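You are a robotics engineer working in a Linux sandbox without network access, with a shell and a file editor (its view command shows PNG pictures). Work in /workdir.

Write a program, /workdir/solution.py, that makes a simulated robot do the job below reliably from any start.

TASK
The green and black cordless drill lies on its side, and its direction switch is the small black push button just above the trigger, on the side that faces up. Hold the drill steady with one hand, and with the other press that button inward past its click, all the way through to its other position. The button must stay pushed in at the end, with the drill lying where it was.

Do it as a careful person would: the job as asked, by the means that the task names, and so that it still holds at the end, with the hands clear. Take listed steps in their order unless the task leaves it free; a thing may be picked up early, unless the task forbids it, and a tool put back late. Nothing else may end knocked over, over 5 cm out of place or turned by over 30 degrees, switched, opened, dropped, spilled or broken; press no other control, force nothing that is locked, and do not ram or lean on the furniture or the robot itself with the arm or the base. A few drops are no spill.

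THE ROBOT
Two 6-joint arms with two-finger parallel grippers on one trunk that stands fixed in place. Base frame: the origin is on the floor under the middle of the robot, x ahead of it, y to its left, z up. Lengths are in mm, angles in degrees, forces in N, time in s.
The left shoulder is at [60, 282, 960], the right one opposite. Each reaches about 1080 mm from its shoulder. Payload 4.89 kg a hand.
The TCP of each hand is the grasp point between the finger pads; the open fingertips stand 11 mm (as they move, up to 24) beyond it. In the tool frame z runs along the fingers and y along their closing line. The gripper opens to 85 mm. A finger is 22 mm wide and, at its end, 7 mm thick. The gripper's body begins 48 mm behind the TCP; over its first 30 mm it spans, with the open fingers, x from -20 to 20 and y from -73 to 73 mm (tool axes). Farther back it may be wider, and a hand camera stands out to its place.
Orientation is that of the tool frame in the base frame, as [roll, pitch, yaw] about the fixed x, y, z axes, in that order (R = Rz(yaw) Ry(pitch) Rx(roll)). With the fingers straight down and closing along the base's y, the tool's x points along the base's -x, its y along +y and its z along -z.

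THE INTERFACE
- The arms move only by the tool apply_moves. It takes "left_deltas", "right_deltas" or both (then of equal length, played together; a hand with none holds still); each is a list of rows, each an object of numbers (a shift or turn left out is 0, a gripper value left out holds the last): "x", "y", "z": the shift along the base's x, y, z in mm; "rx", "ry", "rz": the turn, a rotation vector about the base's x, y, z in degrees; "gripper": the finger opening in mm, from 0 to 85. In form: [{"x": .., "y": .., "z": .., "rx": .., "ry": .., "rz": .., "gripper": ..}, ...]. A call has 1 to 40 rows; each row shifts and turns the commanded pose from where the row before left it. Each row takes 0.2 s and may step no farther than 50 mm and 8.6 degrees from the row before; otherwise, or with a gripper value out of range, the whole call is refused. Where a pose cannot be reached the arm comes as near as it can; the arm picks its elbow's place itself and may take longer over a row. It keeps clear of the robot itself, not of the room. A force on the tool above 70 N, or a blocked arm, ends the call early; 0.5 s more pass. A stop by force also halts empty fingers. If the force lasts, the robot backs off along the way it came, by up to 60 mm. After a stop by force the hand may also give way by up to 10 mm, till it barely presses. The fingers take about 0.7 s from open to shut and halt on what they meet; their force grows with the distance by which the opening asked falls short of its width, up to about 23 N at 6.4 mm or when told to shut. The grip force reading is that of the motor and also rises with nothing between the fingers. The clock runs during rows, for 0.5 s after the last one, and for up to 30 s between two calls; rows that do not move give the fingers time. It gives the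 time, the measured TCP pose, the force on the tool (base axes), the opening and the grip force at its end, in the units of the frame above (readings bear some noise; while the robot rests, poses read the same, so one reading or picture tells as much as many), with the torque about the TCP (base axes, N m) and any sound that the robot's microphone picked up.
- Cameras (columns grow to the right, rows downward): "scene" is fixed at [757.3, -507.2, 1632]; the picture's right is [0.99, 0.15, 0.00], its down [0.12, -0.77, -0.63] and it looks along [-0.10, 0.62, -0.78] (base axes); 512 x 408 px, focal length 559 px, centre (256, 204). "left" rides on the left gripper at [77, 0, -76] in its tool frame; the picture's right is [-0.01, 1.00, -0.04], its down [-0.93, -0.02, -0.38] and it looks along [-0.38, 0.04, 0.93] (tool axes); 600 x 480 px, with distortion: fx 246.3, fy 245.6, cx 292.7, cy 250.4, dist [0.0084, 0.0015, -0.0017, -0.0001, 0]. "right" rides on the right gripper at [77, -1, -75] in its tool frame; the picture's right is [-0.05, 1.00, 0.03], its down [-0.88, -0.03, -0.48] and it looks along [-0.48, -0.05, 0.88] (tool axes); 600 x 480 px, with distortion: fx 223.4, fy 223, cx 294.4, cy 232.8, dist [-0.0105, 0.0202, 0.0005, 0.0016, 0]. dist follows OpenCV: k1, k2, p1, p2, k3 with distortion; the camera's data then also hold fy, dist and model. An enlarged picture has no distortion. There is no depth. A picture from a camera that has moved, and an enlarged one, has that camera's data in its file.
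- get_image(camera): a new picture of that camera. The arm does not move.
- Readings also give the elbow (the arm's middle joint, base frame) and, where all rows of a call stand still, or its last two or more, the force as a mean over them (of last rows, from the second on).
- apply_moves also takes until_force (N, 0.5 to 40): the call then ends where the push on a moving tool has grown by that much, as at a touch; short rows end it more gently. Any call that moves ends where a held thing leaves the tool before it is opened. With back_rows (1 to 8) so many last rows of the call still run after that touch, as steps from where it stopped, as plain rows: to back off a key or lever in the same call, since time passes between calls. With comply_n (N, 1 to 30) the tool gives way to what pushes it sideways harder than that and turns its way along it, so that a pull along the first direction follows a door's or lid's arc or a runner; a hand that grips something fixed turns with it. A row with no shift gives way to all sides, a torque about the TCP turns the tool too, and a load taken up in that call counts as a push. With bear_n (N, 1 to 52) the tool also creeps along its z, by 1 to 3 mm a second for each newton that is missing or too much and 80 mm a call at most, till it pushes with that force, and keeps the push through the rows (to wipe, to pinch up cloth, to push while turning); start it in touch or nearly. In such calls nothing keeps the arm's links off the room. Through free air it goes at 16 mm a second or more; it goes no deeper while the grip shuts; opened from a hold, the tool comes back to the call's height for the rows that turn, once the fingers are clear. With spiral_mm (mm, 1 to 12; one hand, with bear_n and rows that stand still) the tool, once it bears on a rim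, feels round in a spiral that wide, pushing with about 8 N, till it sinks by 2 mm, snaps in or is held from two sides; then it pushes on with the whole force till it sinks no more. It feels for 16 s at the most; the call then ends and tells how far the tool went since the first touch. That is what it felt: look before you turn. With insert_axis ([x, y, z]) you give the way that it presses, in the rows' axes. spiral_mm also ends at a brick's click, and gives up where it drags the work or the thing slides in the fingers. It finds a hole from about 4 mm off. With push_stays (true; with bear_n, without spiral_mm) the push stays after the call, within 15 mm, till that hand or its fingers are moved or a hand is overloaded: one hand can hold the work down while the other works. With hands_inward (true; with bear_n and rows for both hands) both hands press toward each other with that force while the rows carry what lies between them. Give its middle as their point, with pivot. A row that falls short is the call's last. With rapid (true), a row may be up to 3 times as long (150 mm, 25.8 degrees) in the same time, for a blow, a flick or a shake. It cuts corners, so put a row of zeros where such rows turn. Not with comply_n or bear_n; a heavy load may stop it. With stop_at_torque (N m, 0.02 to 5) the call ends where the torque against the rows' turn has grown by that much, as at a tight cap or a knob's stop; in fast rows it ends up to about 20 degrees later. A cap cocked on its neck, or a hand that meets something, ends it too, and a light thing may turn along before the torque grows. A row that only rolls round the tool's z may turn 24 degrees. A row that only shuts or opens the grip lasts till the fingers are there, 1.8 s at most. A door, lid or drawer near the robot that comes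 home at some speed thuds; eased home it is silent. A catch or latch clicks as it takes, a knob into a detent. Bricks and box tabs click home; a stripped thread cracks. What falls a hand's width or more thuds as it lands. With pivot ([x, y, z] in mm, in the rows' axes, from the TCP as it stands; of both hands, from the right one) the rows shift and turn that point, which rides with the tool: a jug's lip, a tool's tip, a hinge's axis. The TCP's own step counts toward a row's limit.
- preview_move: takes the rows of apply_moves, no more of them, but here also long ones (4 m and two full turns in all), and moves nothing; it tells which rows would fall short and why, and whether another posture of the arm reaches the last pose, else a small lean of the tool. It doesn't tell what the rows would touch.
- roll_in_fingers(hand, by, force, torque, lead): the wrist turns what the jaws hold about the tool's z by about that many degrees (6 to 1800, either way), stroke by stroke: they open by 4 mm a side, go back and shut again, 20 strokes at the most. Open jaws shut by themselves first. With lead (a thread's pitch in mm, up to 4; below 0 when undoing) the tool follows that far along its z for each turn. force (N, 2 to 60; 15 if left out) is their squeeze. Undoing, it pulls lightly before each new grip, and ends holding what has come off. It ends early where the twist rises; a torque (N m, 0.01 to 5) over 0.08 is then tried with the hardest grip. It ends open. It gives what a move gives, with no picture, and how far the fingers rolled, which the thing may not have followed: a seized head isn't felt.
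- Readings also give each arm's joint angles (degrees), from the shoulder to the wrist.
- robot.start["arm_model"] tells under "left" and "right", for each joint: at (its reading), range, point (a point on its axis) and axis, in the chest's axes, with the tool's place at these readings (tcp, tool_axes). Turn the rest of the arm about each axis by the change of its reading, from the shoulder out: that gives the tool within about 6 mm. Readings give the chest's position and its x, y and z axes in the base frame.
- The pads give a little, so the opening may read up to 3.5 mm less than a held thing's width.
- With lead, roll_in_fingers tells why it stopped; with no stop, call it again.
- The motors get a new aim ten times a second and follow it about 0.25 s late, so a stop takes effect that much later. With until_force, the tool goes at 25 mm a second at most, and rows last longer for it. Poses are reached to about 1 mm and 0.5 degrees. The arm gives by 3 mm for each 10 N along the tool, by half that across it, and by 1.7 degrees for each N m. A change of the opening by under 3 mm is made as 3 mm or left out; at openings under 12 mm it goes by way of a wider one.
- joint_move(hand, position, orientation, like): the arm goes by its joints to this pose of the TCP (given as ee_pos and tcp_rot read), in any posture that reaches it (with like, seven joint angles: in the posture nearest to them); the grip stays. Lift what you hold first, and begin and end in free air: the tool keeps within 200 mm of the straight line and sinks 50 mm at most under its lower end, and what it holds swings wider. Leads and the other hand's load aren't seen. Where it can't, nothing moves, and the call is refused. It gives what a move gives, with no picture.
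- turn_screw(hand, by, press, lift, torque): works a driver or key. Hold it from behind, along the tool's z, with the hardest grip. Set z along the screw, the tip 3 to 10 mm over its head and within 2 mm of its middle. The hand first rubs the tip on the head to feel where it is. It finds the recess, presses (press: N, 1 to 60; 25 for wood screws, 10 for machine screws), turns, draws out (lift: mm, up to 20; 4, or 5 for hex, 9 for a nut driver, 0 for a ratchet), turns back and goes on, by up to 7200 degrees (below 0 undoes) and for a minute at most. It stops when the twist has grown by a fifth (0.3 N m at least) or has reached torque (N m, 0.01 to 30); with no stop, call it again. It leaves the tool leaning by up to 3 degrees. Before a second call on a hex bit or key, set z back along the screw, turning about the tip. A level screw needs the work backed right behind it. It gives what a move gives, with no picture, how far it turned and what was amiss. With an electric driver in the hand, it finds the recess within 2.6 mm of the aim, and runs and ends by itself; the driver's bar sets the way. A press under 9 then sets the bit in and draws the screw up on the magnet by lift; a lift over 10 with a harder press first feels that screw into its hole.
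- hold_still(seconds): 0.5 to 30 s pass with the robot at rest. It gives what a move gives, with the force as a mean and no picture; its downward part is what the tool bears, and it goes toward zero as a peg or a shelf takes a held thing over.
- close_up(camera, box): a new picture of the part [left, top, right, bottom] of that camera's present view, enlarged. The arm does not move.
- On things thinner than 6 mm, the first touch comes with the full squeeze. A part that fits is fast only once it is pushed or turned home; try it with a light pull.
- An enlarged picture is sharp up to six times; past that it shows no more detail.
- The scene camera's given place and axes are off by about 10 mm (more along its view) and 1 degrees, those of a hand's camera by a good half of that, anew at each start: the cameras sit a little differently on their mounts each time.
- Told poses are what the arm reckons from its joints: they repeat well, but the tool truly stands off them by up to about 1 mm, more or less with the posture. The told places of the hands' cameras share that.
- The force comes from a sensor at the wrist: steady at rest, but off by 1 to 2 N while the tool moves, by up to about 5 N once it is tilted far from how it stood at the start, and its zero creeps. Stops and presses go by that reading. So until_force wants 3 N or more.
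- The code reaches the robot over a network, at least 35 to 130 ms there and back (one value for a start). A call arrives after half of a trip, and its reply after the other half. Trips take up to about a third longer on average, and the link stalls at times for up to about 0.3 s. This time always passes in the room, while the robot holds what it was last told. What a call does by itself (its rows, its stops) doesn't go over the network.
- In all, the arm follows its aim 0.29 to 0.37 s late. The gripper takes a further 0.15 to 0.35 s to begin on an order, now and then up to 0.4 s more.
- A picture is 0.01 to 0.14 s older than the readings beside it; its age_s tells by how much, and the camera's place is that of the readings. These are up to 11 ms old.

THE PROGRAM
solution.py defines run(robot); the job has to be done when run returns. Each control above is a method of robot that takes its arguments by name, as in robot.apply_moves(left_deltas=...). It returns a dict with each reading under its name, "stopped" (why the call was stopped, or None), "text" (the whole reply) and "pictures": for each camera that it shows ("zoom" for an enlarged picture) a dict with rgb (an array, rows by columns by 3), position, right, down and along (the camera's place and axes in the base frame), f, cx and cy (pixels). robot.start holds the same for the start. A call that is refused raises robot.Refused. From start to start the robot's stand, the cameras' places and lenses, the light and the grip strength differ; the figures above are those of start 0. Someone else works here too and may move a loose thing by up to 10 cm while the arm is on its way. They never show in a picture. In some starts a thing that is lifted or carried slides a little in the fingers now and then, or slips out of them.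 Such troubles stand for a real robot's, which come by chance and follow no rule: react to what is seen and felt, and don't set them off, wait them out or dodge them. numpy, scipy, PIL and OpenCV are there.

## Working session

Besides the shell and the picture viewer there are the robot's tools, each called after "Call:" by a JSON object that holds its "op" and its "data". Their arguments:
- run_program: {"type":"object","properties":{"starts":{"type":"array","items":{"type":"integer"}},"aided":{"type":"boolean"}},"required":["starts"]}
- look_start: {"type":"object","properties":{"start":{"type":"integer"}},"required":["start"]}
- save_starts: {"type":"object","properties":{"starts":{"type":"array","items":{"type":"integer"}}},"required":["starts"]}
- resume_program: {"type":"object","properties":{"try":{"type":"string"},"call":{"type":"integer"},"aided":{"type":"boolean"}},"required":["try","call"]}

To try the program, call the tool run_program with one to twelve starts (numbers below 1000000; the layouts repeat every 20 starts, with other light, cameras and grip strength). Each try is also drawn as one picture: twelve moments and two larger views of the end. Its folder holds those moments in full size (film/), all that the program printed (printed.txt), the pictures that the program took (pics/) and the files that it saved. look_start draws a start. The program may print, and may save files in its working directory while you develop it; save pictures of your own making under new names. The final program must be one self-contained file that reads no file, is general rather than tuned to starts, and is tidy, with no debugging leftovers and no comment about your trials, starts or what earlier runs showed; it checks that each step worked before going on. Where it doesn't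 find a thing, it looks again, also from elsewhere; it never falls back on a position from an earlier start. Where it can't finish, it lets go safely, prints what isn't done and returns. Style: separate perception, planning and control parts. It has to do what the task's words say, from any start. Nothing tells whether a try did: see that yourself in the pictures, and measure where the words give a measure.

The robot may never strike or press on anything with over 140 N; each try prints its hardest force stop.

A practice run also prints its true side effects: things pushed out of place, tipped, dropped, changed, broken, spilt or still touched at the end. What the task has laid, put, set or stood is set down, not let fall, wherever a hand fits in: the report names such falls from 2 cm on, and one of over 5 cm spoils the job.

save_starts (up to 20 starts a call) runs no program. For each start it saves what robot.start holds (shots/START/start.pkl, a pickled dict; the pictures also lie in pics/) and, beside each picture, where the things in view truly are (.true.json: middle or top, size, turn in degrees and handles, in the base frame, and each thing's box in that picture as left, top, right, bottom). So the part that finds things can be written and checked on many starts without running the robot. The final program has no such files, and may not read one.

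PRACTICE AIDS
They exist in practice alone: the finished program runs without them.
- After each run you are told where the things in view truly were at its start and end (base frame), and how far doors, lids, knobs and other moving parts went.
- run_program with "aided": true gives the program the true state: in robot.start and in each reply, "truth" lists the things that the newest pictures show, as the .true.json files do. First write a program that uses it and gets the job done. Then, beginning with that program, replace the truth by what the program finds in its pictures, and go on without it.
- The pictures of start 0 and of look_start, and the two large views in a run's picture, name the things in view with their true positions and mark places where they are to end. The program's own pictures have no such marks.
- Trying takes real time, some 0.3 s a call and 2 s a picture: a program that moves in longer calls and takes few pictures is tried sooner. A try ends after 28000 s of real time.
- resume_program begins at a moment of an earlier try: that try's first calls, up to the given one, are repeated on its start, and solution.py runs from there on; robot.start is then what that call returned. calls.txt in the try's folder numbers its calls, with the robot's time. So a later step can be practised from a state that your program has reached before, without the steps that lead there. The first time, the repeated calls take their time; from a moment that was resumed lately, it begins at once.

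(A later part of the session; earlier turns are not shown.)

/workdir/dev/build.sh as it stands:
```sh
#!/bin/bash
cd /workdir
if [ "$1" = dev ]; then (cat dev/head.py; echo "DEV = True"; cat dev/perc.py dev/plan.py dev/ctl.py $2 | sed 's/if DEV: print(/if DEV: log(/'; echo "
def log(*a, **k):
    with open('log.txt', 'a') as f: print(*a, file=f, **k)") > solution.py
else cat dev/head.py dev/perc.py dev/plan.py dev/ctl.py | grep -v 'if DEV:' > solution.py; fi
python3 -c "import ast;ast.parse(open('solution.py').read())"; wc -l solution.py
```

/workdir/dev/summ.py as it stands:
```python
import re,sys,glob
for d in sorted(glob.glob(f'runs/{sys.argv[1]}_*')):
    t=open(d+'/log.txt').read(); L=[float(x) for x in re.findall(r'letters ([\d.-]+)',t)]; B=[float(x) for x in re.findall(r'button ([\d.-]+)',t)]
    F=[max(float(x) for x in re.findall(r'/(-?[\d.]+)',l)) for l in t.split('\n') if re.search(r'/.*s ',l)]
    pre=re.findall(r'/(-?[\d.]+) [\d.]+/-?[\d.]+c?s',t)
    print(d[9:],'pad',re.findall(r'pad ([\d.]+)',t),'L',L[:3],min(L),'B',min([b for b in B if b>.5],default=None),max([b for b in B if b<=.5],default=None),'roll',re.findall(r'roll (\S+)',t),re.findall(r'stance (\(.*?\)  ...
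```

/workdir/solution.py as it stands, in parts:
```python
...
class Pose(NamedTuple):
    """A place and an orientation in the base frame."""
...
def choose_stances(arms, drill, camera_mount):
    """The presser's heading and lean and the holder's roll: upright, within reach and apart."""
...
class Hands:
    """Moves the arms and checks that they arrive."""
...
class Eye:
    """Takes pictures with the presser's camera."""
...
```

Call:
{"op": "run_program", "data": {"starts": [204,213], "aided": true}}

```text
start 204: the program ran to its end; ended at 303 s after 205 calls; force stops 0; side effects: none; picture: runs/012_start204/film.png
truly, at the start (base frame, mm): cordless drill middle [846.0, 124.0, 813.0], turned -84.0 degrees; scrap backing board middle [776.0, 348.0, 783.0], turned -18.0 degrees; drill battery middle [750.0, 144.0, 809.0], turned -84.0 degrees
truly, at the end (base frame, mm): cordless drill middle [831.0, 153.0, 813.0], turned -78.0 degrees; drill direction switch middle [871.0, 169.0, 808.0], slid to -3.0 (shut -3.0, open 3.0); drill trigger middle [854.0, 187.0, 811.0], slid to -0.0 (shut 0.0, open 8.0); drill chuck middle [897.0, 249.0, 811.0], turned to -0.0 degrees (shut 0.0, open 360.0); chuck sleeve middle [897.0, 245.0, 811.0], turned to 0.0 degrees (shut 0.0, open 180.0); drill torque collar middle [899.0, 214.0, 811.0], turned to 288.0 degrees (shut 0.0, open 288.0); black cash book cover middle [823.0, 182.0, 781.0], turned to -0.0 degrees (shut 0.0, open 175.0); drill battery middle [733.0, 162.0, 809.0], turned -78.0 degrees; black cash book middle [823.0, 181.0, 778.0], turned -83.0 degrees; scrap backing board middle [776.0, 348.0, 783.0], turned -18.0 degrees; patterned exercise book cover middle [890.0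, 189.0, 785.0], turned to -0.0 degrees (shut 0.0, open 175.0); drill speed slider middle [931.0, 179.0, 812.0], slid to 0.0 (shut 0.0, open 10.0); patterned exercise book middle [891.0, 188.0, 783.0], turned -80.0 degrees; stapled order booklet middle [906.0, 158.0, 775.0], turned -77.0 degrees; paper receipt middle [971.0, 203.0, 786.0], its own corners [[943.0, 242.0, 786.0], [953.0, 158.0, 786.0], [999.0, 163.0, 786.0], [989.0, 248.0, 786.0]], 100% lying open; drill bit block middle [949.0, 394.0, 787.0], turned -86.0 degrees
truly, parts that move: drill trigger slides from 0 (shut) to 8 (open) mm: -0 at the start, -0 to -0 on the way, -0 at the end; black cash book cover turns from 0 (shut) to 175 (open) degrees: -0 at the start, -0 to -0 on the way, -0 at the end; drill torque collar turns from 0 (shut) to 288 (open) degrees: 288 at the start, 288 to 288 on the way, 288 at the end; drill speed slider slides from 0 (shut) to 10 (open) mm: 0 at the start, 0 to 0 on the way, 0 at the end; chuck sleeve turns from 0 (shut) to 180 (open) degrees: 0 at the start, 0 to 0 on the way, 0 at the end; patterned exercise book cover turns from 0 (shut) to 175 (open) degrees: -0 at the start, -0 to -0 on the way, -0 at the end; drill chuck turns from 0 (shut) to 360 (open) degrees: 0 at the start, 0 to 0 on the way, -0 at the end; drill direction switch slides from -3 (shut) to 3 (open) mm: 3 at the start, -3 to 3 on the way, -3 at the end
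Trouble: the drill is no longer seen where it was.
Trouble: injected after the first snap.
Done: the direction switch went in by 5.9 mm and stays in.

start 213: the program ran to its end; ended at 265 s after 180 calls; force stops 0; side effects: none; picture: runs/012_start213/film.png
truly, at the start (base frame, mm): cordless drill middle [927.0, -140.0, 810.0], turned -97.0 degrees; drill battery middle [837.0, -99.0, 807.0], turned -97.0 degrees
truly, at the end (base frame, mm): cordless drill middle [910.0, -111.0, 810.0], turned -91.0 degrees; drill trigger middle [940.0, -83.0, 808.0], slid to -0.0 (shut 0.0, open 8.0); drill chuck middle [996.0, -33.0, 809.0], turned to 0.0 degrees (shut 0.0, open 360.0); chuck sleeve middle [996.0, -36.0, 809.0], turned to 0.0 degrees (shut 0.0, open 180.0); drill torque collar middle [990.0, -67.0, 809.0], turned to 288.0 degrees (shut 0.0, open 288.0); drill battery middle [817.0, -80.0, 807.0], turned -91.0 degrees; black cash book cover middle [899.0, -82.0, 779.0], turned to -0.0 degrees (shut 0.0, open 175.0); black cash book middle [899.0, -83.0, 775.0], turned -96.0 degrees; scrap backing board middle [914.0, 104.0, 780.0], turned 3.0 degrees; drill speed slider middle [1014.0, -109.0, 809.0], slid to 0.0 (shut 0.0, open 10.0); patterned exercise book cover middle [979.0, -95.0, 782.0], turned to -0.0 degrees (shut 0.0, open 175.0); patterned exercise book middle [978.0, -96.0, 781.0], turned -94.0 degrees; stapled order booklet middle [978.0, -125.0, 772.0], turned -90.0 degrees; paper receipt middle [1053.0, -99.0, 783.0], its own corners [[1035.0, -54.0, 783.0], [1025.0, -139.0, 783.0], [1071.0, -144.0, 783.0], [1081.0, -60.0, 783.0]], 100% lying open; drill bit block middle [1068.0, 88.0, 782.0], turned -100.0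 degrees; thick drill bit middle [1148.0, 61.0, 774.0], turned -97.0 degrees
truly, parts that move: black cash book cover turns from 0 (shut) to 175 (open) degrees: -0 at the start, -0 to -0 on the way, -0 at the end; drill trigger slides from 0 (shut) to 8 (open) mm: -0 at the start, -0 to -0 on the way, -0 at the end; drill chuck turns from 0 (shut) to 360 (open) degrees: 0 at the start, 0 to 0 on the way, 0 at the end; chuck sleeve turns from 0 (shut) to 180 (open) degrees: 0 at the start, 0 to 0 on the way, 0 at the end; patterned exercise book cover turns from 0 (shut) to 175 (open) degrees: -0 at the start, -0 to -0 on the way, -0 at the end; drill torque collar turns from 0 (shut) to 288 (open) degrees: 288 at the start, 288 to 288 on the way, 288 at the end; drill speed slider slides from 0 (shut) to 10 (open) mm: 0 at the start, 0 to 0 on the way, 0 at the end; drill direction switch slides from -3 (shut) to 3 (open) mm: 3 at the start, -3 to 3 on the way, -3 at the end
Trouble: the drill is no longer seen where it was.
Trouble: injected after the first snap.
Done: the direction switch went in by 6.1 mm and stays in.
```

```bash
cd /workdir; python3 dev/summ.py 012 | tr -d "'"; grep -c blinded runs/012_*/log.txt; grep -E 'letters|button|drill|blinded|roll' runs/012_start213/log.txt | head -24 | tr -s ' ' | tr '\n' ';'; echo; dev/build.sh; grep -n -i -E 'DEV|log\(|pickle|open\(' solution.py; awk 'length>120' solution.py | wc -l; sed -n '/^# Control/,$p' solution.py
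```

```text
start204 pad [0.94, 0.96, 0.94, 0.97] L [0.28, 0.81, 0.82] 0.14 B 0.85 0.18 roll [0.56, 0.38, 0.64] [(-50, 35) 20, (-50, 35) 20, (-50, 35) 20] mv 1.6 w [53.5] [(-1.8, 5.9)] snap [4.0, 4.1] F [4.0, 12.4] gap 30
start213 pad [0.97, 0.96, 0.97, 0.97] L [0.8, 0.95, 0.82] 0.19 B 0.83 0.17 roll [0.53, 0.35, 0.49] [(-35, 55) 20, (-35, 35) 20, (-50, 40) 20] mv 1.3 w [53.6] [(-0.8, 6.1)] snap [8.1] F [8.1] gap 37
runs/012_start204/log.txt:11
runs/012_start213/log.txt:11
 letters 0.8; letters 0.95;blinded; letters 0.82; roll 0.53;blinded; letters 0.87; button 0.83 [ 0.2 -0.2]; drill [ 969.5 -137.9 833.3] -6.9 moved 0.3;blinded; letters 0.86; button 0.84 [ 0.2 -0.4]; drill [ 969.8 -138.4 833.3] -7.1 moved 0.5;blinded; letters 0.86; button 0.84 [ 0.2 -0.4]; drill [ 969.6 -138.3 833.3] -7.1 moved 0.2;blinded; letters 0.85; button 0.84 [ 0.2 -0.4]; drill [ 969.6 -138.3 833.3] -7.0 moved 0.1;blinded; letters 0.19; letters 0.19;
778 solution.py
124:        return np.log(self.colours().mean(axis=2) + 12)
0
# Control
# ---------------------------------------------------------------------------------------------

ATTEMPTS = 4
GUARD_FORCE = 6
TOUCH_FORCE = 2.0
MAX_PUSH = 50
FEEL_FROM = 8        # height over the button at which the finger begins to feel its way
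FULL_STROKE = 4.5    # the switch's middle position is 3 mm in, its far one 6 mm


class Hands:
    """Moves the arms and checks that they arrive."""

    def __init__(self, robot):
        self.robot = robot
        self.state = robot.start
        self.arms = {hand: Arm(robot.start, hand) for hand in (PRESSER, HOLDER)}

    def pose(self, hand):
        return Pose(np.array(self.state[hand + "_ee_pos"], float), turn("xyz", *self.state[hand + "_tcp_rot"]))

    def joints(self, hand):
        return np.array(self.state[hand + "_joint angles"], float)[JOINTS]

    def width(self, hand):
        return self.state[hand + "_width"]

    def play(self, hand, rows, **options):
        for first in range(0, len(rows), 40):
            self.state = self.robot.apply_moves(**{hand + "_deltas": rows[first:first + 40]}, **options)
            if self.state["stopped"]:
                raise Trouble(f"the {hand} arm was stopped: {self.state['stopped']}")

    def set_opening(self, hand, opening):
        self.play(hand, [{"gripper": opening}])
        self.play(hand, [{}, {}])

    def move(self, hand, goal, opening=None, step=35, **options):
        other = HOLDER if hand == PRESSER else PRESSER
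        obstacle = self.arms[other].bulk(self.joints(other), self.width(other))
        widest = max(self.width(hand), opening or 0)
        last, rows = self.pose(hand), []
        for pose in straight_path(self.arms[hand], self.joints(hand), last, goal, widest, obstacle, step):
            change = np.r_[pose.pos - last.pos, to_rotvec(pose.rot @ last.rot.T)]
            rows.append(dict(zip(("x", "y", "z", "rx", "ry", "rz"), change.tolist())))
            last = pose
        if opening is not None:
            rows[0]["gripper"] = opening
        self.play(hand, rows + [{}, {}], **options)
        miss = goal.inverse().then(self.pose(hand))
        if np.linalg.norm(miss.pos) > 5 or np.linalg.norm(to_rotvec(miss.rot)) > 3:
            raise Trouble(f"the {hand} arm did not arrive")

    def move_gently(self, hand, goal):
        self.move(hand, goal, step=5, until_force=GUARD_FORCE)


class Eye:
    """Takes pictures with the presser's camera."""

    def __init__(self, hands):
        self.hands = hands
        self.lens = hands.robot.start["pictures"][PRESSER]
        self.told_mount = self.mount = hands.pose(PRESSER).inverse().then(told_camera(self.lens))

    def view_of(self, picture):
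        return View(picture, told_camera(picture).then(self.told_mount.inverse()), self.mount)

    def wide(self):
        return self.view_of(self.hands.robot.get_image(camera=PRESSER)["pictures"][PRESSER])

    def close_up(self, point, radius):
        camera = self.hands.pose(PRESSER).then(self.mount)
        size = np.array(np.shape(self.lens["rgb"])[1::-1])
        half = size * min(0.5, radius * self.lens["f"] / camera.inverse().at(point)[2] / size[1])
        centre = np.clip(to_pixels(self.lens, camera, point), half, size - half)
        box = np.r_[centre - half, centre + half].astype(int).tolist()
        return self.view_of(self.hands.robot.close_up(camera=PRESSER, box=box)["pictures"]["zoom"])

    def calibrate(self):
        """Finds how the camera sits on its bracket, with the fingers shut; tells whether that worked."""
        self.mount = self.told_mount
        mount = mount_from_pads(self.close_up(self.hands.pose(PRESSER).at([PAD_FACE_X, 0, 3]), 26))
        self.mount = mount or self.mount
        return mount is not None


class Fingertip:
    """Lowers the presser a millimetre at a time, feeling for the button and its snaps."""

    def __init__(self, hands):
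        self.hands = hands
        self.lowered = 0
        self.enough = MAX_PUSH
        hands.play(PRESSER, [{}] * 4)
        self.zero = hands.state[PRESSER + "_ft_force"][2]

    def height(self):
        return self.hands.pose(PRESSER).at(PRESS_EDGE)[2]

    def push(self):
        return self.hands.state[PRESSER + "_ft_force"][2] - self.zero

    def step(self):
        """Tells whether the switch snapped. A push well over that of a snap means its end stop."""
        height, push = self.height(), self.push()
        self.lowered += 1
        self.hands.play(PRESSER, [{"z": -1}, {}, {}])
        gave_way = push > TOUCH_FORCE and height - self.height() > 2
        snapped = gave_way or "click" in str(self.hands.state.get("heard"))
        if snapped:
            self.enough = min(MAX_PUSH, 1.25 * push + 7)
        return snapped

    def touch(self):
        """Goes down until something is met, and returns its height."""
        for _ in range(FEEL_FROM + 14):
            height = self.height()
            if self.step():
                return height
            if self.push() > TOUCH_FORCE and height - self.height() < 0.5:
                return self.height()
        raise Trouble("the finger met no button")

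    def push_home(self, top):
        for _ in range(MAX_PUSH):
            if self.push() > self.enough:
                return
            if self.height() < top - 12:
                break
            self.step()
        raise Trouble("the button met no stop")

    def rise(self):
        lowered, self.lowered = self.lowered, 0
        self.hands.play(PRESSER, [{"z": lowered / 5}] * 5 + [{}])


class Job:
    """The steps of the job, each with its check."""

    def __init__(self, robot):
        self.hands = Hands(robot)
        self.eye = Eye(self.hands)
        self.drill = self.stance = self.roll = None
        self.way_back = []
        self.button_stands_out = True
        self.button_top = -np.inf
        self.stroke = 0.0

    def survey(self):
        """Finds the drill from high over the bench."""
        for place in OVERVIEWS:
            try:
                self.hands.move(PRESSER, overview_pose(place, self.eye.mount), opening=0)
            except NoWay:
                continue
            self.hands.set_opening(PRESSER, 0)
            if not self.eye.calibrate():
                continue
            for spot in dark_green_spots(self.eye.wide(), OVERVIEW_DISTANCE):
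                guess = Pose(spot - LETTERING_PLACE.pos, np.eye(3))
                self.drill = find_lettering(self.eye.close_up(spot, 70), guess, reach=55, swing=180, rise=60)
                if self.drill:
                    return
        raise Trouble("the drill was not found")

    def sightings(self, viewpoints, rise=0):
        """Near views of the drill with the pose that each shows, one viewpoint after another."""
        for viewpoint in viewpoints:
            pose = view_pose(self.hands.arms[PRESSER], self.drill, self.stance, self.eye.mount, viewpoint)
            try:
                self.hands.move(PRESSER, pose, opening=85)
            except NoWay:
                continue
            view = self.eye.close_up(self.drill.at([15, -12, 0]), 52)
            drill = find_lettering(view, self.drill, reach=15, rise=rise)
            if drill:
                yield view, drill
        raise Trouble("the drill is no longer seen where it was")

    def measure(self):
        """Fixes the drill's height from two viewpoints."""
        views, drills = zip(*islice(self.sightings(VIEWPOINTS, rise=14), 2))
        self.drill, self.eye.mount = triangulate(views, drills)

    def look(self, tolerance):
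        """Checks that the drill lies where it was, and notes whether its button stands out."""
        view, drill = next(self.sightings(VIEWPOINTS[1:]))
        button = find_button(view, drill)
        self.button_stands_out = button is not None
        if self.button_stands_out:
            drill = Pose(button, drill.rot)
        moved, self.drill = np.linalg.norm(drill.pos - self.drill.pos), drill
        if moved > tolerance:
            raise Trouble(f"the drill has moved by {moved:.0f} mm")

    def advance_holder(self, goal, gently):
        self.way_back.append((self.hands.pose(HOLDER), 10 if gently else 35))
        if gently:
            self.hands.move_gently(HOLDER, goal)
        else:
            self.hands.move(HOLDER, goal, opening=GRIP_OPENING)

    def take_hold(self):
        """Grips the rear of the motor, looking before each stage whether the drill is still there."""
        for waypoint in way_in(grip_pose(self.drill, self.roll))[:2]:
            self.advance_holder(waypoint, gently=False)
        self.look(tolerance=15)
        grip = grip_pose(self.drill, self.roll)
        for waypoint in (way_in(grip)[2], grip):
            self.advance_holder(waypoint, gently=True)
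        self.look(tolerance=4)
        self.hands.set_opening(HOLDER, 0)
        self.check_hold()
        self.look(tolerance=10)

    def check_hold(self):
        if not GRIP_WIDTHS[0] < self.hands.width(HOLDER) < GRIP_WIDTHS[1]:
            raise Trouble("the motor is not between the fingers")

    def press(self):
        """Pushes the button to its stop, lets off, and feels how far in it has stayed."""
        hover = press_pose(self.drill, self.stance, HOVER)
        self.hands.move(PRESSER, hover, opening=0)
        self.hands.set_opening(PRESSER, 0)
        self.hands.move_gently(PRESSER, press_pose(self.drill, self.stance, FEEL_FROM))
        self.check_hold()
        finger = Fingertip(self.hands)
        try:
            touched = finger.touch()
            self.button_top = max(self.button_top, touched)
            if self.button_stands_out or self.button_top - touched < FULL_STROKE:
                finger.push_home(touched)
                finger.rise()
                touched = finger.touch()
            self.stroke = self.button_top - touched
        finally:
            finger.rise()
        self.hands.move(PRESSER, hover)

    def is_pushed_in(self):
        """Whether the button was felt to stay at the end of its stroke, and is seen to be sunk."""
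        self.look(tolerance=15)
        return self.stroke >= FULL_STROKE and not self.button_stands_out

    def let_go(self):
        """Opens the holder and takes it back the way it came."""
        if self.way_back:
            self.hands.set_opening(HOLDER, GRIP_OPENING)
        while self.way_back:
            pose, step = self.way_back.pop()
            self.hands.move(HOLDER, pose, step=step)

    def lift_presser(self):
        self.hands.move(PRESSER, backed_off(self.hands.pose(PRESSER), 80), step=20)

    def attempt(self):
        self.survey()
        self.stance, self.roll = choose_stances(self.hands.arms, self.drill, self.eye.mount)
        self.measure()
        if self.is_pushed_in():
            return
        self.take_hold()
        self.press()
        if not self.is_pushed_in():
            raise Trouble("the button did not go all the way in")
        self.let_go()
        if not self.is_pushed_in():
            raise Trouble("the button has not stayed in")


def succeeds(step, robot):
    try:
        step()
        return True
    except (Trouble, robot.Refused) as trouble:
        print(f"Trouble: {trouble}.")
        return False


def run(robot):
    job = Job(robot)
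    for _ in range(ATTEMPTS):
        done = succeeds(job.attempt, robot)
        succeeds(job.lift_presser, robot)
        succeeds(job.let_go, robot)
        if done:
            print(f"Done: the direction switch went in by {job.stroke:.1f} mm and stays in.")
            return
    print("Not done: the direction switch was not found to stay in its other position.")
```

```bash
cd /workdir; python3 - <<'E'
import ast,re,collections
src=open('solution.py').read(); tree=ast.parse(src)
names=[t.id for n in tree.body if isinstance(n,ast.Assign) for x in n.targets for t in ast.walk(x) if isinstance(t,ast.Name)]+[n.name for n in ast.walk(tree) if isinstance(n,(ast.FunctionDef,ast.ClassDef))]
print('unused:',[n for n in names if len(re.findall(r'\b'+n+r'\b',src))<2])
print([l.strip() for l in src.split('\n') if '#' in l and not set(l.strip())<=set('.+#') and '-----' not in l])
import pickle; exec(src)
class R: start=pickle.load(open('shots/0/start.pkl','rb'))
H=Hands(R);E=Eye(H)
for y in (-300,-240,-140,0,140,240):
    row=[]
    for x in (800,900,975,1025,1075):
        try: s,r=choose_stances(H.arms,Pose(np.array([x,y,833.]),np.eye(3)),E.mount); row.append(f'{x}:{s[1]}/{r}')
        except Trouble: row.append(f'{x}:--')
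    print(y,row)
E
cp solution.py dev/final_candidate.py
```

```text
unused: ['run']
['# Perception', '# The face that the shut finger pads show to their camera: two light strips and a dark slit (tool frame).', '# The white lettering on the motor housing, in cells of half a millimetre, and its place on the drill.', 'LETTERING = np.array([[".+#".index(cell) for cell in row] for row in """', '# Planning', 'PRESS_EDGE = np.array([-11.0, 0.0, 24.0])   # lowest edge of the shut, leaning fingers (tool frame)', 'PRESS_AIM = np.array([-0.5, 0.0, 0.0])      # where that edge meets the button (drill frame)', "GRIP_POINT = np.array([20.5, -61.0, -25.0])  # on the motor's axis, near its rear (drill frame)", 'GRIP_SHALLOW = 9                            # keeps the fingertips off what the drill lies on', "MOTOR_HEADING = 80.5                        # direction of the motor's axis, from u", "VIEWPOINTS = [(-45, 25), (45, 25), (45, 80), (0, 80)]  # to the arm's left of the button, and short of it", '# Control', 'FEEL_FROM = 8        # height over the button at which the finger begins to feel its way', "FULL_STROKE = 4.5    # the switch's middle position is 3 mm in, its far one 6 mm"]
-300 ['800:40/20', '900:--', '975:--', '1025:--', '1075:--']
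-240 ['800:35/20', '900:50/20', '975:--', '1025:--', '1075:--']
-140 ['800:35/20', '900:35/20', '975:50/20', '1025:--', '1075:--']
0 ['800:35/20', '900:35/20', '975:35/20', '1025:45/35', '1075:--']
140 ['800:35/20', '900:35/20', '975:35/35', '1025:--', '1075:--']
240 ['800:35/20', '900:35/25', '975:--', '1025:--', '1075:--']
```

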